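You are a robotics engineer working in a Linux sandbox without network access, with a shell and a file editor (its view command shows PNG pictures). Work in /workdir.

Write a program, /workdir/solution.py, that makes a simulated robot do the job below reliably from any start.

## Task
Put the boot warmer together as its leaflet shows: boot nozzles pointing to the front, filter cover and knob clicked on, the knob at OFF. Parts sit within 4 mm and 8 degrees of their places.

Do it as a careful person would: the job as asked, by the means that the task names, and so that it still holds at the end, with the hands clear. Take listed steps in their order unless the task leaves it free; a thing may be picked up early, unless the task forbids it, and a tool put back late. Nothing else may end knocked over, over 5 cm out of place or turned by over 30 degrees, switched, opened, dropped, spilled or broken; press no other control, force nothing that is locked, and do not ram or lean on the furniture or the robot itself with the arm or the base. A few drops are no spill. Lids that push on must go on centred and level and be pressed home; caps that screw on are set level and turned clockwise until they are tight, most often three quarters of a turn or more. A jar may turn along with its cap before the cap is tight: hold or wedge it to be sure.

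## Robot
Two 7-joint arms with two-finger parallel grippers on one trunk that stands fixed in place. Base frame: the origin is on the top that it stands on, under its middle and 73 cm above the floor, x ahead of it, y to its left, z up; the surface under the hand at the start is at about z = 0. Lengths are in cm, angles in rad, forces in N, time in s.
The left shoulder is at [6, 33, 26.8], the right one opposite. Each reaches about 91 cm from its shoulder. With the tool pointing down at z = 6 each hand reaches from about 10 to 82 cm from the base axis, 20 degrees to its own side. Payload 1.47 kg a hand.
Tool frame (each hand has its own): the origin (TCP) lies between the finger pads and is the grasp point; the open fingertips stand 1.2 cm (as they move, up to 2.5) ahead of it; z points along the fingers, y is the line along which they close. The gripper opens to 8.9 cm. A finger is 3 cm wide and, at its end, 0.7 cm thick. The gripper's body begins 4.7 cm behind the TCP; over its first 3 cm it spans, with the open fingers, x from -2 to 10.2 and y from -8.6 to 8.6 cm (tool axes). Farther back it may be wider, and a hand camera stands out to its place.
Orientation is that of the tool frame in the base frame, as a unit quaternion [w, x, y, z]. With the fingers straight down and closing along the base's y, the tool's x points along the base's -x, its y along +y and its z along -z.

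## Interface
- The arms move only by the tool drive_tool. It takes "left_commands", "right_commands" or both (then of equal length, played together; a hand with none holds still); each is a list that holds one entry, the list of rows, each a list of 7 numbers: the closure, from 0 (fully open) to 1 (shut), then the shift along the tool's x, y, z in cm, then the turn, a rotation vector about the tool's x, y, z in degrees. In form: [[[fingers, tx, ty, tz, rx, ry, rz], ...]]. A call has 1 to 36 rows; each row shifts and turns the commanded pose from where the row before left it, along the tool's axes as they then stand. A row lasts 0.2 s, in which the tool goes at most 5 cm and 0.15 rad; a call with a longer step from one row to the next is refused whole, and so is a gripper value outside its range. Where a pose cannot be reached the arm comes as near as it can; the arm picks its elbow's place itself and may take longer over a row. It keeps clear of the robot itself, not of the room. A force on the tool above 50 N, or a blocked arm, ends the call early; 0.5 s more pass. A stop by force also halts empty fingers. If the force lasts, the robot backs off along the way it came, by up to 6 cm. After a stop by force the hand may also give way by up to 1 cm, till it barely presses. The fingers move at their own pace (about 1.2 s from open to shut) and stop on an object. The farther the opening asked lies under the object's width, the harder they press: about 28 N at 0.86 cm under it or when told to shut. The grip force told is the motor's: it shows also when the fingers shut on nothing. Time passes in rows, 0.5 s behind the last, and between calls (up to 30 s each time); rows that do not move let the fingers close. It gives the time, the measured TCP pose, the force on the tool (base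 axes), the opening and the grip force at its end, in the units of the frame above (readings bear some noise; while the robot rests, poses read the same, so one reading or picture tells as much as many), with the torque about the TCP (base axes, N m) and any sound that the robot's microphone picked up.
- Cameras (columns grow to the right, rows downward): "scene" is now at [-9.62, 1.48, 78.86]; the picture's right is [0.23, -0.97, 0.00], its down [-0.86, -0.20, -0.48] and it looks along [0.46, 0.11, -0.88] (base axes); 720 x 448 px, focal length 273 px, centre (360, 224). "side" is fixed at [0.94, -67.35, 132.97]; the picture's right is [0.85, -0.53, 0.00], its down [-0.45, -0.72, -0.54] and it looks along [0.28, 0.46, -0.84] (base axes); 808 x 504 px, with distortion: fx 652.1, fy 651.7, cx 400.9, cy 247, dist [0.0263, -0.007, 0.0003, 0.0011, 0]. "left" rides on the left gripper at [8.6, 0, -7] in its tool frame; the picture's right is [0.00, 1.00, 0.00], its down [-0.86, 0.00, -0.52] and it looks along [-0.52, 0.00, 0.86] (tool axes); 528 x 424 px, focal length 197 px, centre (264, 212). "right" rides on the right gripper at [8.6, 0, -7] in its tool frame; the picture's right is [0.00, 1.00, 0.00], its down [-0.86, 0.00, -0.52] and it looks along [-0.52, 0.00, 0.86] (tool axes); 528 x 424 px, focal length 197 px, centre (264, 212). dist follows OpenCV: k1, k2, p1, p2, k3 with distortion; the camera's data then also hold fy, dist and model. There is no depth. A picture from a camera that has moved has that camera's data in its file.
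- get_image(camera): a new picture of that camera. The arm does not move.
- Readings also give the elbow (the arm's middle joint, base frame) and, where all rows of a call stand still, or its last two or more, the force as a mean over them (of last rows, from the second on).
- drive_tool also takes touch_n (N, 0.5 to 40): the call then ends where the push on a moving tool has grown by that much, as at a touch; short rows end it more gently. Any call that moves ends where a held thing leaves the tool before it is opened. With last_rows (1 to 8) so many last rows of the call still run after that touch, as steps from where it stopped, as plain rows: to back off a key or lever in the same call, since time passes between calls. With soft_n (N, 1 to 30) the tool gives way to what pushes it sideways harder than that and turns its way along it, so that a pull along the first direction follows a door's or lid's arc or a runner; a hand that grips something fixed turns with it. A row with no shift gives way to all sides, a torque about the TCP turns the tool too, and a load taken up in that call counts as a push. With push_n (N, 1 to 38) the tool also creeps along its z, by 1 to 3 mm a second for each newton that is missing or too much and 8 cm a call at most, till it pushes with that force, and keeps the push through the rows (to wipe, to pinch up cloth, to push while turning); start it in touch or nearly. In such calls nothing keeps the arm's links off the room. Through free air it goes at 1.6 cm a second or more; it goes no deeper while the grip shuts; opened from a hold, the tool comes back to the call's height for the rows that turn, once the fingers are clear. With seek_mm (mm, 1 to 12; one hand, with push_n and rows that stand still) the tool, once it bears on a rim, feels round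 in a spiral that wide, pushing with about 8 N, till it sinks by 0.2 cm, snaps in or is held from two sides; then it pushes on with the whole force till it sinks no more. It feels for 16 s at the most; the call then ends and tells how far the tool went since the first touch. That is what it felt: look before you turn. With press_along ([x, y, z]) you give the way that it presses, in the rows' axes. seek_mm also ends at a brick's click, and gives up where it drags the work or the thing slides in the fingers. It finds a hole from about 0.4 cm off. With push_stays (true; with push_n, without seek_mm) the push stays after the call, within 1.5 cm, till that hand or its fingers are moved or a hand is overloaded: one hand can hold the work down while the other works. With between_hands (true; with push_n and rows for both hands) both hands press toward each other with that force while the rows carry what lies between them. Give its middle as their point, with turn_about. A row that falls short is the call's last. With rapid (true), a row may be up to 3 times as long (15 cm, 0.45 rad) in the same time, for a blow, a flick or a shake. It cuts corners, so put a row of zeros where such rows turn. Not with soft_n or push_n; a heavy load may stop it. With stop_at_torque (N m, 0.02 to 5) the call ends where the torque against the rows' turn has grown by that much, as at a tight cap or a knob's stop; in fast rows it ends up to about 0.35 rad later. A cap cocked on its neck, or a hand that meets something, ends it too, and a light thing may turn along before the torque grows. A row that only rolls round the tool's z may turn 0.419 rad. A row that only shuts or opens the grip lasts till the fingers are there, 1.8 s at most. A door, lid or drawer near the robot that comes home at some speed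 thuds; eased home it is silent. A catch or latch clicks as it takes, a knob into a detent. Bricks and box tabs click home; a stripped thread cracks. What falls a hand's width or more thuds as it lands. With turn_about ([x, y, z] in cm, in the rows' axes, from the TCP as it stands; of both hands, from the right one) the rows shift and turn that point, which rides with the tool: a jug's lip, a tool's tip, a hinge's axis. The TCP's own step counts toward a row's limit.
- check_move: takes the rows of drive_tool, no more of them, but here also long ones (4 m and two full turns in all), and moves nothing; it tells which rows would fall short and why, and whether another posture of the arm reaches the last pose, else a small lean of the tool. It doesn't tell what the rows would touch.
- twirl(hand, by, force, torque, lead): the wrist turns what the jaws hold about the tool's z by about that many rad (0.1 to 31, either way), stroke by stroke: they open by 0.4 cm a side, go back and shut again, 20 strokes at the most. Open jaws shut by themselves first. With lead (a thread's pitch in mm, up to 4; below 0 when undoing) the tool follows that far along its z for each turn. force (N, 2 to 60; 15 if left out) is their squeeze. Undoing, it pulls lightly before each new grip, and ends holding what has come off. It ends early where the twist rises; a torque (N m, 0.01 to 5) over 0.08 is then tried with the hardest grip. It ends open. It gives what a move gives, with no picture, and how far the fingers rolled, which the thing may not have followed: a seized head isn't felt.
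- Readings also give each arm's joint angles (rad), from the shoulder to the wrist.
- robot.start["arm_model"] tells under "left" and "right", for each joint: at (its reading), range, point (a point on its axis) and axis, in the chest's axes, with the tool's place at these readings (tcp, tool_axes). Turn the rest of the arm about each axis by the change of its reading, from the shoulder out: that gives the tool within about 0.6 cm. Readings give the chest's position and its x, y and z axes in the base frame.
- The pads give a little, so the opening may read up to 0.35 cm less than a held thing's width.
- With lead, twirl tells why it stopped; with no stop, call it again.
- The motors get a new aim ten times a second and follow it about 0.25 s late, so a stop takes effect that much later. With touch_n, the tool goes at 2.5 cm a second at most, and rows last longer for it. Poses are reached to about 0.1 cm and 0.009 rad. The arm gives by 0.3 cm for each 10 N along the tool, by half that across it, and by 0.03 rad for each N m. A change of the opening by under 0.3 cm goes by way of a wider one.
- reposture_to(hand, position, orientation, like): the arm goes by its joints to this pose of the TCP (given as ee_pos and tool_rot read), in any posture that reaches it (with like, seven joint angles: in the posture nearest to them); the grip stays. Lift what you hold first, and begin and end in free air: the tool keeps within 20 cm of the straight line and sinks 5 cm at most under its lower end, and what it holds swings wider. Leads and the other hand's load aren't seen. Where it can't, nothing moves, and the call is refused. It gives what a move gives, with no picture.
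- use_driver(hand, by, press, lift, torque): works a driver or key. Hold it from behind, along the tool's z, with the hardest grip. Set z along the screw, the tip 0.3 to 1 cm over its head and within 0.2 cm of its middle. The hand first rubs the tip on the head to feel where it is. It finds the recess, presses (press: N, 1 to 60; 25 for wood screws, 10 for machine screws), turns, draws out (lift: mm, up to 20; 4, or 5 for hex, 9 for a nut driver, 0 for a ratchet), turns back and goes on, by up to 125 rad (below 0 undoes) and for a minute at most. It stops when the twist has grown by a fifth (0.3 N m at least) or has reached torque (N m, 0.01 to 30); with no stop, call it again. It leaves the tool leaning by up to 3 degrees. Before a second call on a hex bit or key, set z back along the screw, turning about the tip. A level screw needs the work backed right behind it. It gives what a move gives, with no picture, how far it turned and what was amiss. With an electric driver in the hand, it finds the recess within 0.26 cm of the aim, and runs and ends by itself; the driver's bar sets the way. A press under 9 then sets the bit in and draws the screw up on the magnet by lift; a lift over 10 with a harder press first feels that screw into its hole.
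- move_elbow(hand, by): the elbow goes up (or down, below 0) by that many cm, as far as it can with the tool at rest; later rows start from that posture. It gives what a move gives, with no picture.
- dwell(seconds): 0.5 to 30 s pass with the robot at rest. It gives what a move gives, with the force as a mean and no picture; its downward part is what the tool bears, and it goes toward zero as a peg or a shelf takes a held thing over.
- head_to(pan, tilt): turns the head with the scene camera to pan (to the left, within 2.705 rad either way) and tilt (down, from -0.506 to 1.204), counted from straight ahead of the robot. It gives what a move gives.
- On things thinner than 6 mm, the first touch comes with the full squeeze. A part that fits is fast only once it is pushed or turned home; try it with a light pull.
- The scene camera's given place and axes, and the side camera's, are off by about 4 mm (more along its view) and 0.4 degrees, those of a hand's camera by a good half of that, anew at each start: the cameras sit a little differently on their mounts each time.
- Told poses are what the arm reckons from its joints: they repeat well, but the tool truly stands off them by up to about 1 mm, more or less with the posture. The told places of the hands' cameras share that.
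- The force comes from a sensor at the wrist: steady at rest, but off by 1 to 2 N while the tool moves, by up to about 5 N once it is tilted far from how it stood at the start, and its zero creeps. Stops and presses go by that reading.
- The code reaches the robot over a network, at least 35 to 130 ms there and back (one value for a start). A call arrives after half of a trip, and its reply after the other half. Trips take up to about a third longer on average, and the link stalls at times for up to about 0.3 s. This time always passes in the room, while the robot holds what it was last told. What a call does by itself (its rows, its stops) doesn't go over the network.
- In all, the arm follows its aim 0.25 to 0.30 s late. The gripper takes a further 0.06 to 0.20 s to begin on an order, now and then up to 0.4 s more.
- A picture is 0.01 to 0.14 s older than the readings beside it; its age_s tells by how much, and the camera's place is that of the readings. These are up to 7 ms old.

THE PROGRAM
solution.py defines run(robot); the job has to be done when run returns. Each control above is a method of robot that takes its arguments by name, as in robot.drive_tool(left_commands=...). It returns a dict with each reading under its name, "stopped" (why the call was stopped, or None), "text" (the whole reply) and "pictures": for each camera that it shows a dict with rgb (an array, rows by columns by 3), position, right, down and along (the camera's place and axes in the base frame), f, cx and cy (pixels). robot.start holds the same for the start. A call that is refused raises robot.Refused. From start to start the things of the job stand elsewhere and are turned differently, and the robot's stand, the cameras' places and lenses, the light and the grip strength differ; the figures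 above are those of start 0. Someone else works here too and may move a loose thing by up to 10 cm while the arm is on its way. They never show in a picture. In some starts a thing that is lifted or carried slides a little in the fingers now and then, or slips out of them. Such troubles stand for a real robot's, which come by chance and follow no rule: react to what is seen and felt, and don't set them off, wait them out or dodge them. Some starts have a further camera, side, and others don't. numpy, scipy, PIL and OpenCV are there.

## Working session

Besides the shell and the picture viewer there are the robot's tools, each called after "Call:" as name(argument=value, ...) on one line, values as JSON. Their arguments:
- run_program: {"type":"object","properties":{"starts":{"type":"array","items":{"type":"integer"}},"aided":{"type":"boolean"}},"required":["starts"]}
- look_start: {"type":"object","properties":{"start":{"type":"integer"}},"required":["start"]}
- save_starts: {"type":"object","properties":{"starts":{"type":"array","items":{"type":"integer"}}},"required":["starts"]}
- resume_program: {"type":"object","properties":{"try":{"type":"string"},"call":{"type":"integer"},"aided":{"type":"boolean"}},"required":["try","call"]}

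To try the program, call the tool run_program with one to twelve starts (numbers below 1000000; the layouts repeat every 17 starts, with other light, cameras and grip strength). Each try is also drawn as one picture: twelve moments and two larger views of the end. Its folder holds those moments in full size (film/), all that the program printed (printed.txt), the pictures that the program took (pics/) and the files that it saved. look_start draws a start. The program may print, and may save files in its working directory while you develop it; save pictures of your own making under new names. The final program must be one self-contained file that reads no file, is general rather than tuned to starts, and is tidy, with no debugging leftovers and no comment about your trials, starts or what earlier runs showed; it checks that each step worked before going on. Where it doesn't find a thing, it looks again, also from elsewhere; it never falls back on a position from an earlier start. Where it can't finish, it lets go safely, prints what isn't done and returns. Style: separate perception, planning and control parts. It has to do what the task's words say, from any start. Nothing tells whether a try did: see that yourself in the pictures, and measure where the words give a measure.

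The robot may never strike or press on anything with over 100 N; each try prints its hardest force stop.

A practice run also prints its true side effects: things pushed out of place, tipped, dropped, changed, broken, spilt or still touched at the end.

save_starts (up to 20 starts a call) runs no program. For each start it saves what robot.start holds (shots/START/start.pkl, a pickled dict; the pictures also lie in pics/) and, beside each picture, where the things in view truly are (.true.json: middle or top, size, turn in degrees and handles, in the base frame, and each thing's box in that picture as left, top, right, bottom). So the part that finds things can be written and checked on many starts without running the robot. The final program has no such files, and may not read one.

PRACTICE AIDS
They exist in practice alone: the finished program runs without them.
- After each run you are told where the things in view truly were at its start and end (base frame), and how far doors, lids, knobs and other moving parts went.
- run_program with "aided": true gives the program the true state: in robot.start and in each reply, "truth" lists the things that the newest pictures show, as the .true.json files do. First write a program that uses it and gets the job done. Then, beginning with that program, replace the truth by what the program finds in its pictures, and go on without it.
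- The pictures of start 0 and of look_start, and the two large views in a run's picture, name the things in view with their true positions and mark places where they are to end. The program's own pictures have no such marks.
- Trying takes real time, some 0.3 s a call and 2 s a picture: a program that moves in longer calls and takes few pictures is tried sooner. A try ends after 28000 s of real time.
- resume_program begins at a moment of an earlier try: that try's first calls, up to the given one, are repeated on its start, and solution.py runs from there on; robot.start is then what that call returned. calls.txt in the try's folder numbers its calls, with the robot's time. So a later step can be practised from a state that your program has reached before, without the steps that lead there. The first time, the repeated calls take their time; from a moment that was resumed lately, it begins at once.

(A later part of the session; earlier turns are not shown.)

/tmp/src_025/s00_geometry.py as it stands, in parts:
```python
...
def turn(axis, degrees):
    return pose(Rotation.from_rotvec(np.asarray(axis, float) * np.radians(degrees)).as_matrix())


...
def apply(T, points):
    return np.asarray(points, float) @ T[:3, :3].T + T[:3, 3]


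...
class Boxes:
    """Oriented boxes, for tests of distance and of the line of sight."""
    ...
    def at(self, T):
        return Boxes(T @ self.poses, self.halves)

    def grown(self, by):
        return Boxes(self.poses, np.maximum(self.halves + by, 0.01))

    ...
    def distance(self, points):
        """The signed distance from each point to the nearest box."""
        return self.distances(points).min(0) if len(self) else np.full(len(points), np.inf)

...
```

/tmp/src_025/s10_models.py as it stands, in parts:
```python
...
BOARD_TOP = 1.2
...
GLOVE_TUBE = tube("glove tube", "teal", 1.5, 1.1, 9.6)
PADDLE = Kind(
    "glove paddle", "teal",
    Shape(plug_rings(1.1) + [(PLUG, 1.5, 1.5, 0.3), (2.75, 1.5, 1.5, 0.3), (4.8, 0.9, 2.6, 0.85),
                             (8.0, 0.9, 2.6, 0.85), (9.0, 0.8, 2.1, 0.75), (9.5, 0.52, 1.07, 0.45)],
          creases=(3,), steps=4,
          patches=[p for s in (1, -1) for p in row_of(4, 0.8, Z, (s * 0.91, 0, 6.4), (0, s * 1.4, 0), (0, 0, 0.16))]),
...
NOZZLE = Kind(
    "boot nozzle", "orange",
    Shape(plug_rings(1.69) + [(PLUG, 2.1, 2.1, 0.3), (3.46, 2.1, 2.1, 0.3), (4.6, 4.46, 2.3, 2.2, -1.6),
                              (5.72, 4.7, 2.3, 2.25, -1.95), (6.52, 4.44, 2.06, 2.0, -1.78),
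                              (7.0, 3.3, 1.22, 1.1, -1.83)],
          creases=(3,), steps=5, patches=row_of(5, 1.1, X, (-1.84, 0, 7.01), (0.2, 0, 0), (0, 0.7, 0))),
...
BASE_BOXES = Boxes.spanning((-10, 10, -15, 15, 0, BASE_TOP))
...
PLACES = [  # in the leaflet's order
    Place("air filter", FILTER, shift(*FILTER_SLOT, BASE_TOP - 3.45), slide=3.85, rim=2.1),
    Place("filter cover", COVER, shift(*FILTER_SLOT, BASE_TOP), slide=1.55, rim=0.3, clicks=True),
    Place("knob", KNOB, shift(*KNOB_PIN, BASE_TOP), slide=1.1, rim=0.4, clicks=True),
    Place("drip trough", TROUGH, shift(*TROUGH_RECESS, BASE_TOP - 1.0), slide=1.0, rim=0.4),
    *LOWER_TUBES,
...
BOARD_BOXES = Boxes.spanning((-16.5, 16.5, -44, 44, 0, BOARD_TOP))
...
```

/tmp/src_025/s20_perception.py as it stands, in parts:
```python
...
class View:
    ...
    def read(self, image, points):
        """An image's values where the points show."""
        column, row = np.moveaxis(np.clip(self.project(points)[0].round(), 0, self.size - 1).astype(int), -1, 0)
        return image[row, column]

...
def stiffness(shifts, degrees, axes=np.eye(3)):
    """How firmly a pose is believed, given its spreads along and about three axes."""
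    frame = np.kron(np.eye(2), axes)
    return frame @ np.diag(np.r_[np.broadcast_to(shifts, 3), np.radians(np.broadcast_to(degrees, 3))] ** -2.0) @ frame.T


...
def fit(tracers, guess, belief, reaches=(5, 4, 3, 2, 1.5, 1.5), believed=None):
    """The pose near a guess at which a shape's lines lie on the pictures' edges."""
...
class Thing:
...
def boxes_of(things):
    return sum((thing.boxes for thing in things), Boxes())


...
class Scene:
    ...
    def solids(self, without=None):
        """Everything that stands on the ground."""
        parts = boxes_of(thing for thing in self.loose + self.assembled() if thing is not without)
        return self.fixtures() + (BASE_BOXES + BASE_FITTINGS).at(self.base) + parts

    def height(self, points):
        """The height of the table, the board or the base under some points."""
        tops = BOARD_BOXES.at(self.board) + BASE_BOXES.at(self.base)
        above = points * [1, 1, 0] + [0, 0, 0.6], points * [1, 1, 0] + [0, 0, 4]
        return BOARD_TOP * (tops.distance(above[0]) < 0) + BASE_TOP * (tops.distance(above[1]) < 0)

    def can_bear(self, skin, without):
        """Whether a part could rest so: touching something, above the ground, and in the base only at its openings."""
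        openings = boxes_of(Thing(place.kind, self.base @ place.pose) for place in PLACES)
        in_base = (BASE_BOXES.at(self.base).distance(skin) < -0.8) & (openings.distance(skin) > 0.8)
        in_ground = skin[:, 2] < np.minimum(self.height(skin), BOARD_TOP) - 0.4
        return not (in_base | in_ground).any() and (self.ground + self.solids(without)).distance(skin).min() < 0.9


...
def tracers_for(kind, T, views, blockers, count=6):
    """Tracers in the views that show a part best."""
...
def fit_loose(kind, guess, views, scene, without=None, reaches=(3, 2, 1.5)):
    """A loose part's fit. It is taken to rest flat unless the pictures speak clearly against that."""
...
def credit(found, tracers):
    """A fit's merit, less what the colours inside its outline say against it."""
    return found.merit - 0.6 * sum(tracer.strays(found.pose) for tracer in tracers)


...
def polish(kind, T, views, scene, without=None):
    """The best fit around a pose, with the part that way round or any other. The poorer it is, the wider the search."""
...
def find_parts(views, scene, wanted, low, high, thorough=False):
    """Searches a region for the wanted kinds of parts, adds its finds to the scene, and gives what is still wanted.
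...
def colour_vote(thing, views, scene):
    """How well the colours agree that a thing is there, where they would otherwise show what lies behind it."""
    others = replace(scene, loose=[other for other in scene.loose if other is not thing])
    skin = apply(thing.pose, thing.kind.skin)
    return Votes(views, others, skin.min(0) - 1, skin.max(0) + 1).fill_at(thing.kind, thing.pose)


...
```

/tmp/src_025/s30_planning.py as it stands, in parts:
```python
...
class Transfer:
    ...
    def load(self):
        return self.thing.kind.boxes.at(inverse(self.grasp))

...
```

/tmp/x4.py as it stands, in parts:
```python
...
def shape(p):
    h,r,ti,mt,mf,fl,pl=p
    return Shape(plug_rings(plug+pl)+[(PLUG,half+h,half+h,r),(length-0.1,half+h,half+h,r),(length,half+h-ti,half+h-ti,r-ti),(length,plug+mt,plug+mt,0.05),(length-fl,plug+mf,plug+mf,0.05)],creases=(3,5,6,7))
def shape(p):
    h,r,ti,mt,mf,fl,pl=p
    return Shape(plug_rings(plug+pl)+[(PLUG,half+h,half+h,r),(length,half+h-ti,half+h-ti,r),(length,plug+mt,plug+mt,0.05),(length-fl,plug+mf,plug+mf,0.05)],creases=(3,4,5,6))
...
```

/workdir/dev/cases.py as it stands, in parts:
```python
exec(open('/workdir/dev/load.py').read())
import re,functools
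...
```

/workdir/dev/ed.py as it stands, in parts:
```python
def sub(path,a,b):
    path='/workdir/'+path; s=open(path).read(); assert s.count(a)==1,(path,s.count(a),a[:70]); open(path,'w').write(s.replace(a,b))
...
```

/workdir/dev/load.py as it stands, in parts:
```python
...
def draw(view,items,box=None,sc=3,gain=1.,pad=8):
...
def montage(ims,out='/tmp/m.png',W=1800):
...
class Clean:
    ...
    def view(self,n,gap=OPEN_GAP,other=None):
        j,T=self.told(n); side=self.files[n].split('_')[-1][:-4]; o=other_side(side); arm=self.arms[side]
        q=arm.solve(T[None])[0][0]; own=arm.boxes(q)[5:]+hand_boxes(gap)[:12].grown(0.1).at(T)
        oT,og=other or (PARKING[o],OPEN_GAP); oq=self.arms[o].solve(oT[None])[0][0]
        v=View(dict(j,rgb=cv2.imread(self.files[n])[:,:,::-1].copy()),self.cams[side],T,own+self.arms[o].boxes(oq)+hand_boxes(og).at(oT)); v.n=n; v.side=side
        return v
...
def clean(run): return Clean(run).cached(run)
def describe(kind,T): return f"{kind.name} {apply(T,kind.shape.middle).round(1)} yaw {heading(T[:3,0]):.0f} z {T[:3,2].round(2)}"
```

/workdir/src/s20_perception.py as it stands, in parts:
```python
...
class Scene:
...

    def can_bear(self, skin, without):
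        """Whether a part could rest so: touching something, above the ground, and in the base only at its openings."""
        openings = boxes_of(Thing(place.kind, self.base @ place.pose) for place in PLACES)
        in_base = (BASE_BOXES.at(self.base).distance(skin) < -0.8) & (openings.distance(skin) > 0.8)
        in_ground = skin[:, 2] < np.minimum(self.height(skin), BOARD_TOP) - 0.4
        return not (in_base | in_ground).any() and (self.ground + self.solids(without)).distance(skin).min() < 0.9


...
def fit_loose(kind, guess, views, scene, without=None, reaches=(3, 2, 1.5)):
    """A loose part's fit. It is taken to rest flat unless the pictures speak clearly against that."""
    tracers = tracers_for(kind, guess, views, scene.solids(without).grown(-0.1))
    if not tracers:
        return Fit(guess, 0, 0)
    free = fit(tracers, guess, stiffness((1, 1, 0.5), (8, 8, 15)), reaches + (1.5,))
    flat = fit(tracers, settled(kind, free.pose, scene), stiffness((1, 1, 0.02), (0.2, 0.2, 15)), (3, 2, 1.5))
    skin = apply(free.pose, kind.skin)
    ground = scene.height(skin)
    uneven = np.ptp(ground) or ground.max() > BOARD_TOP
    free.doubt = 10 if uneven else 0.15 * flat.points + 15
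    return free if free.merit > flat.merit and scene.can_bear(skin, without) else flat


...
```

View /tmp/m.png

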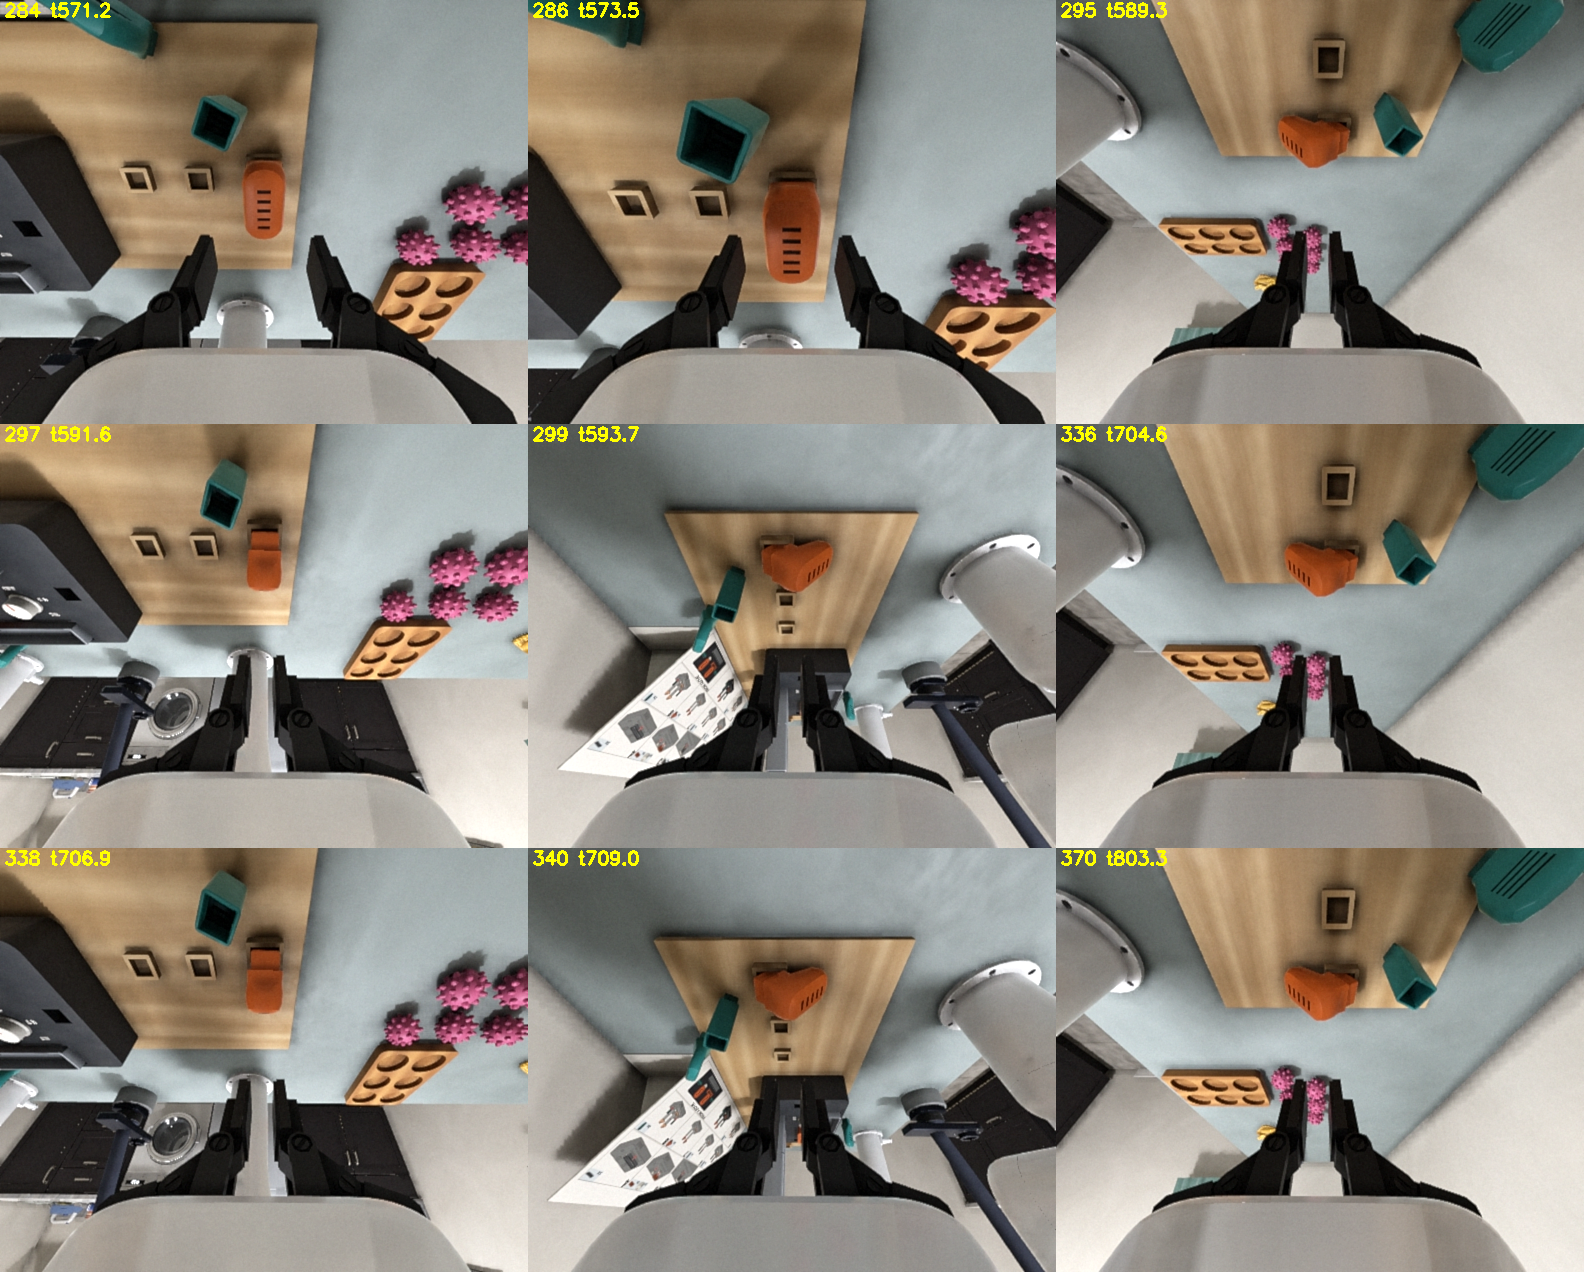

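```bash
cd /workdir && cat > /tmp/d344.py <<'E'
exec(open('/workdir/dev/load.py').read())
c=clean('025_start344'); s=c.scene
for t in s.loose: print(describe(t.kind,t.pose))
print([ (r[2,:3].round(2)) for r in NOZZLE.rests])
s.loose=[t for t in s.loose if t.kind in (GLOVE_TUBE,PADDLE)]
s.fitted={p:p.pose for p in PLACES[:9]}
V=[c.view(n,gap=2.5) for n in (295,297,299)]
p=np.array([37,-36.9,0])
t=time.time()
for th in (False,True):
    s2=replace(s,loose=list(s.loose))
    w=find_parts(V,s2,[NOZZLE],(*p[:2]-22,0.3),(*p[:2]+22,13+7*th),th)
    print(th,w and 'missing',[describe(t.kind,t.pose) for t in s2.loose if t.kind is NOZZLE],time.time()-t)
n=[t for t in s2.loose if t.kind is NOZZLE]
if n:
    f=polish(NOZZLE,n[0].pose,V,s2,n[0]); print(f.quality,describe(NOZZLE,f.pose),colour_vote(n[0],V,s2))
    montage([draw(v,[(NOZZLE.shape,f.pose,Boxes())],sc=5,pad=20) for v in V])
E
OMP_NUM_THREADS=1 python /tmp/d344.py
```

```text
filter cover [27.4 20.5  2.3] yaw 92 z [0. 0. 1.]
boot nozzle [37.9 41.   4.7] yaw 0 z [-0.  0.  1.]
boot nozzle [ 37.9 -36.9   4.7] yaw 0 z [-0. -0.  1.]
boot tube [ 48.2 -14.5   6.6] yaw 9 z [-0.  0.  1.]
glove paddle [18.  16.7  4.8] yaw 36 z [-0. -0.  1.]
drip trough [ 17.8 -23.2   2. ] yaw 74 z [-0.08  0.06  0.99]
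boot tube [35.1 30.1  6.6] yaw 29 z [-0. -0.  1.]
glove paddle [ 53.2 -25.4   5.9] yaw 150 z [-0.  0.  1.]
glove tube [21.8 39.9  6. ] yaw 56 z [ 0. -0.  1.]
air filter [27.3 36.5  3.7] yaw 0 z [ 0. -0.  1.]
glove tube [ 46.6 -33.3   6. ] yaw 62 z [ 0. -0.  1.]
timer knob [ 29.5 -39.3   2.1] yaw -26 z [0. 0. 1.]
boot tube [48.8 14.4  6.6] yaw 41 z [-0.  0.  1.]
boot tube [ 31.5 -23.5   6.6] yaw 67 z [-0.  0.  1.]
[array([0., 0., 1.]), array([0.72, 0.  , 0.7 ]), array([0.69, 0.42, 0.59]), array([ 0.69, -0.42,  0.59]), array([-0.97,  0.  ,  0.25]), array([0.  , 1.  , 0.08]), array([ 0.  , -1.  ,  0.08]), array([ 0.  ,  0.5 , -0.87]), array([ 0.  , -0.5 , -0.87]), array([ 0.,  0., -1.])]
False missing [] 10.887422800064087
True missing [] 103.93142104148865
```

```bash
cd /workdir && cat > /tmp/d344.py <<'E'
exec(open('/workdir/dev/load.py').read())
c=clean('025_start344'); s=c.scene
s.loose=[t for t in s.loose if t.kind in (GLOVE_TUBE,PADDLE)]
s.fitted={p:p.pose for p in PLACES[:9]}
V=[c.view(n,gap=2.5) for n in (295,297,299)]
p=np.array([37,-36.9,3.7])
ims=[]
for a in (-46,-60,-75):
    T=turn(Y,a); T[:3,3]=p-T[:3,:3]@NOZZLE.shape.middle
    tr=tracers_for(NOZZLE,T,V,s.solids().grown(-0.1),4)
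    f=fit(tr,T,stiffness((1,1,.5),(8,8,15)),(10,7,5,4,3,2,1.5))
    skin=apply(f.pose,NOZZLE.skin)
    print(a,round(f.quality,2),f.points,describe(NOZZLE,f.pose),s.can_bear(skin,None),skin[:,2].min(),credit(f,tr))
    g=polish(NOZZLE,f.pose,V,s); print('   polish',round(g.quality,2),describe(NOZZLE,g.pose), colour_vote(Thing(NOZZLE,g.pose),V,s))
    g=fit_loose(NOZZLE,f.pose,V,s); print('   loose',round(g.quality,2),describe(NOZZLE,g.pose))
    ims+=[draw(v,[(NOZZLE.shape,f.pose,Boxes())],sc=5,pad=12) for v in V]
montage(ims)
E
OMP_NUM_THREADS=1 python /tmp/d344.py
```

```text
-46 0.66 264.0 boot nozzle [ 36.9 -36.8   3.7] yaw -1 z [-0.78  0.03  0.62] False 0.7908069984029944 99.88473185543795
   polish 0.31 boot nozzle [ 36.9 -36.9   3.4] yaw -2 z [-0.72  0.02  0.7 ] 0.69940488888672
   loose 0.31 boot nozzle [ 36.9 -36.9   3.4] yaw -2 z [-0.72  0.02  0.7 ]
-60 0.66 264.0 boot nozzle [ 36.9 -36.8   3.7] yaw -1 z [-0.78  0.03  0.62] False 0.784347524783231 99.83243923167196
   polish 0.31 boot nozzle [ 36.9 -36.9   3.4] yaw -2 z [-0.72  0.02  0.7 ] 0.6992322176425194
   loose 0.31 boot nozzle [ 36.9 -36.9   3.4] yaw -2 z [-0.72  0.02  0.7 ]
-75 0.29 275.0 boot nozzle [ 36.9 -36.8   3.9] yaw -2 z [-0.86  0.03  0.51] False 0.5182391462992655 -10.656660582238146
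   polish 0.31 boot nozzle [ 36.9 -36.8   3.4] yaw -2 z [-0.72  0.02  0.7 ] 0.68510962951527
   loose 0.31 boot nozzle [ 36.9 -36.8   3.4] yaw -2 z [-0.72  0.02  0.7 ]
```

View /tmp/m.png

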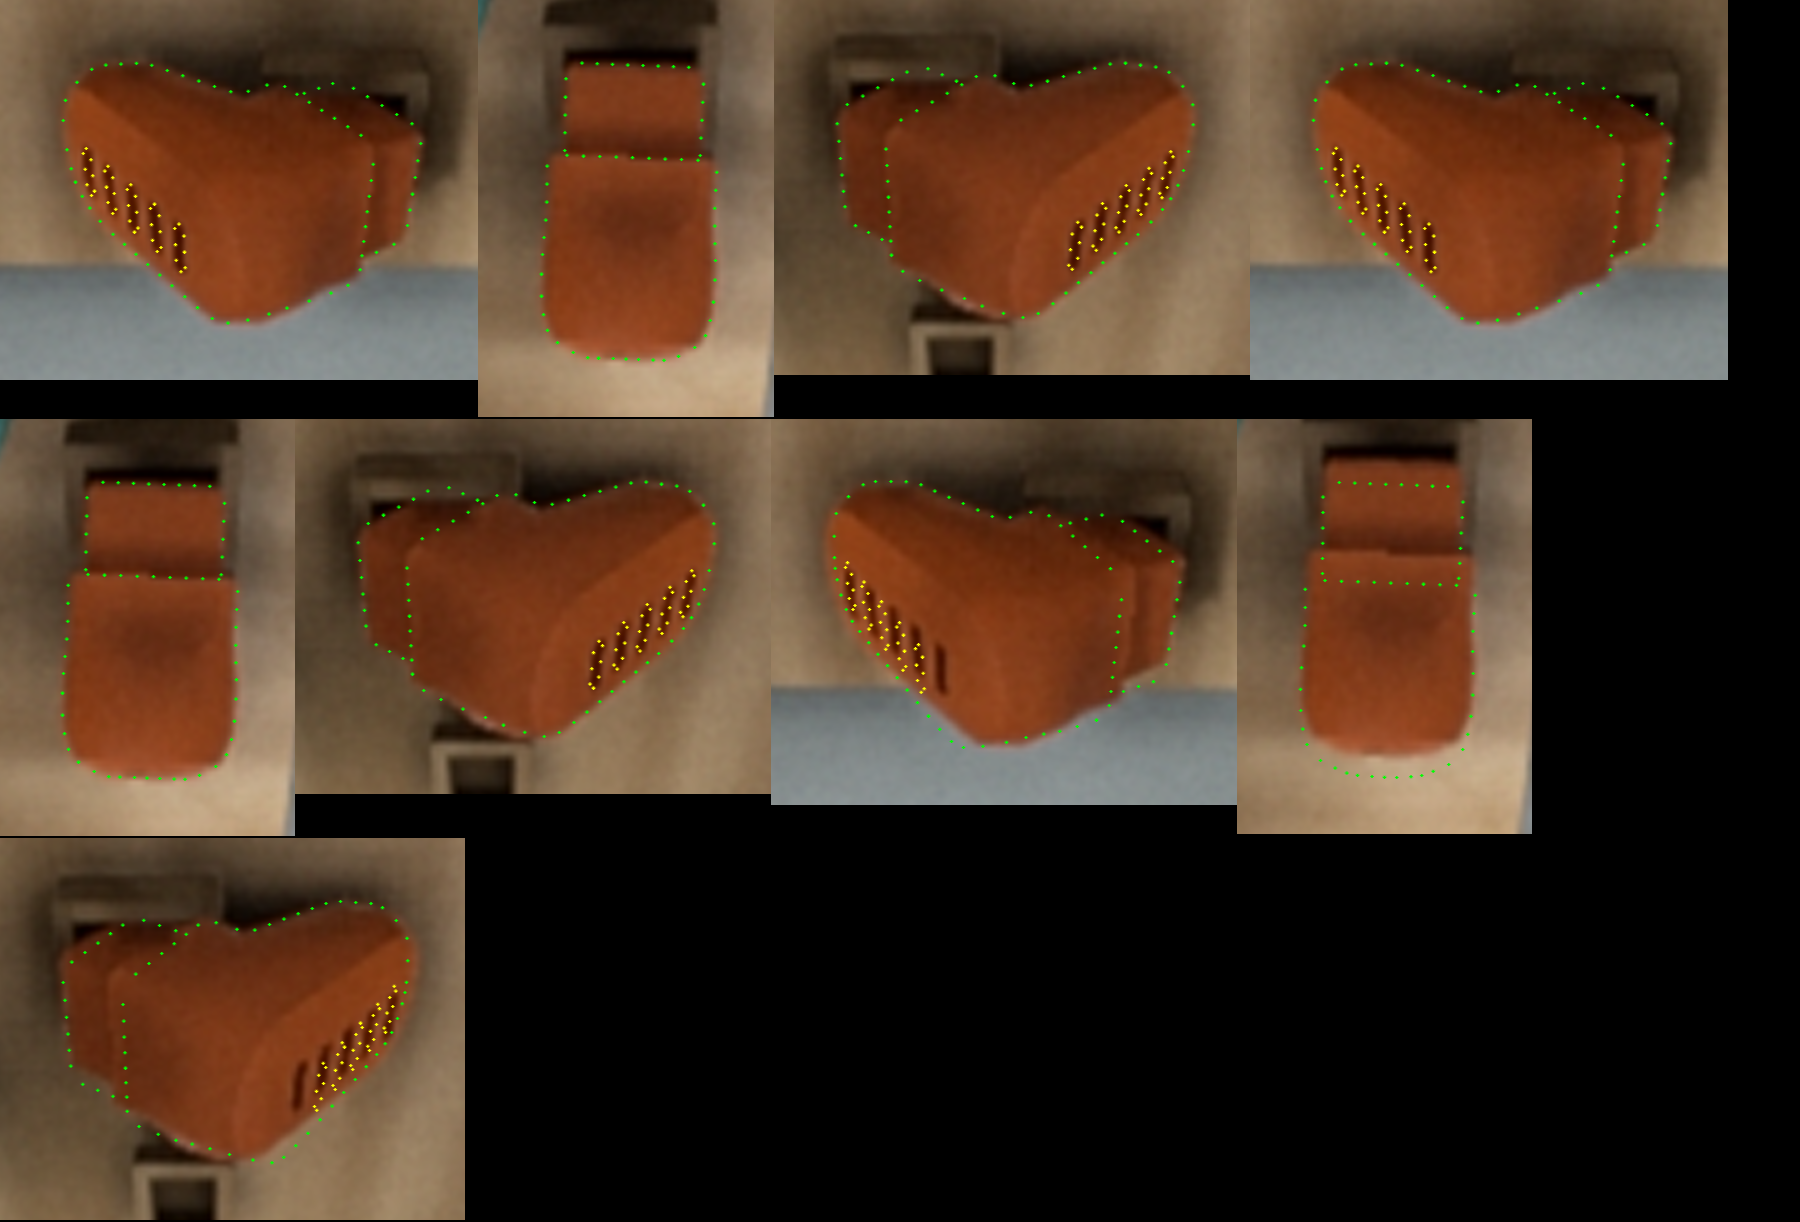

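```bash
cd /workdir && cat dev/ed.py && cat > /tmp/e.py <<'E'
exec(open('/workdir/dev/ed.py').read())
sub(P,'''    def can_bear(self, skin, without):
        """Whether a part could rest so: touching something, above the ground, and in the base only at its openings."""
        openings = boxes_of(Thing(place.kind, self.base @ place.pose) for place in PLACES)
        in_base = (BASE_BOXES.at(self.base).distance(skin) < -0.8) & (openings.distance(skin) > 0.8)
        in_ground = skin[:, 2] < np.minimum(self.height(skin), BOARD_TOP) - 0.4
        return not (in_base | in_ground).any() and (self.ground + self.solids(without)).distance(skin).min() < 0.9
''','''    def can_bear(self, kind, T, without):
        """Whether a part could rest so: touching something, above the ground, and in the base only at its openings."""
        skin, corners = apply(T, kind.skin), apply(T, kind.shape.vertices)
        openings = boxes_of(Thing(place.kind, self.base @ place.pose) for place in PLACES)
        in_base = (BASE_BOXES.at(self.base).distance(skin) < -0.8) & (openings.distance(skin) > 0.8)
        in_ground = BOARD_BOXES.at(self.board).distance(corners).min() < -0.55 or corners[:, 2].min() < -0.55
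        touches = (self.ground + self.solids(without)).distance(skin).min() < 0.9
        return touches and not in_ground and not in_base.any()
''')
sub(P,'''    skin = apply(free.pose, kind.skin)
    ground = scene.height(skin)
''','''    ground = scene.height(apply(free.pose, kind.skin))
''')
sub(P,'scene.can_bear(skin, without)','scene.can_bear(kind, free.pose, without)')
E
grep -n "def distance" -A12 src/s00_geometry.py; cat dev/cases.py | head -80
```

```text
def sub(path,a,b):
    path='/workdir/'+path; s=open(path).read(); assert s.count(a)==1,(path,s.count(a),a[:70]); open(path,'w').write(s.replace(a,b))
def between_marks(path,start,end,new):
    path='/workdir/'+path; s=open(path).read(); assert s.count(start)==1,(path,s.count(start),start); i=s.index(start); j=s.index(end,i+len(start)) if end else len(s); open(path,'w').write(s[:i]+new+s[j:])
M,A,P,L,C,T='src/s10_models.py','src/s15_arm.py','src/s20_perception.py','src/s30_planning.py','src/s40_control.py','src/s50_task.py'
130:    def distances(self, points):
131-        """Signed distances, boxes by points."""
132-        over = np.abs(self._local(points)) - self.halves[:, None]
133-        outside = np.maximum(over, 0)
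134-        return np.sqrt(np.einsum("bpk,bpk->bp", outside, outside)) + np.minimum(over.max(2), 0)
135-
136:    def distance(self, points):
137-        """The signed distance from each point to the nearest box."""
138-        return self.distances(points).min(0) if len(self) else np.full(len(points), np.inf)
139-
140-    def near(self, point, radius):
141-        return self[self.distances(np.asarray(point, float)[None])[:, 0] < radius]
142-
143-    def hide(self, eye, points):
144-        """Which points are hidden from the eye."""
145-        return self.depth(eye, points - eye) < 1
146-
147-    def depth(self, eye, rays):
148-        """After how many of its own lengths each ray from the eye meets a box."""
exec(open('/workdir/dev/load.py').read())
import re,functools
def logs(*batches): return [os.path.basename(os.path.dirname(f)) for b in batches for f in sorted(glob.glob(f'/workdir/runs/{b}_start*/log.txt'))]
@functools.lru_cache(30)
def rv(run,n): return runview(run,n)
def vec(s): return np.array([float(x) for x in s.split()])
def cases(run,what):
    for l in open(f'/workdir/runs/{run}/log.txt'):
        m=re.match(rf'  {what} ([a-z ]+) v([\d,]+) .*err \[([^\]]+)\]',l)
        if m and np.linalg.norm(vec(m[3]))<0.45: yield KINDS[m[1]],[int(n) for n in m[2].split(',')],l
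def loose_cases(run):
    for kind,ns,l in cases(run,'polish'):
        at=vec(re.search(r'at \[([^\]]+)\]',l)[1])
        for n in (ns[-1]+1,ns[-1]):
            if not os.path.exists(f'/workdir/runs/{run}/v{n:03d}.pkl'): continue
            sc=runscene(rv(run,n)); th=[t for t in sc.loose if t.kind is kind and np.linalg.norm(t.middle-at)<0.3]
            if th: yield kind,[rv(run,k) for k in ns],sc,th[0]; break
```

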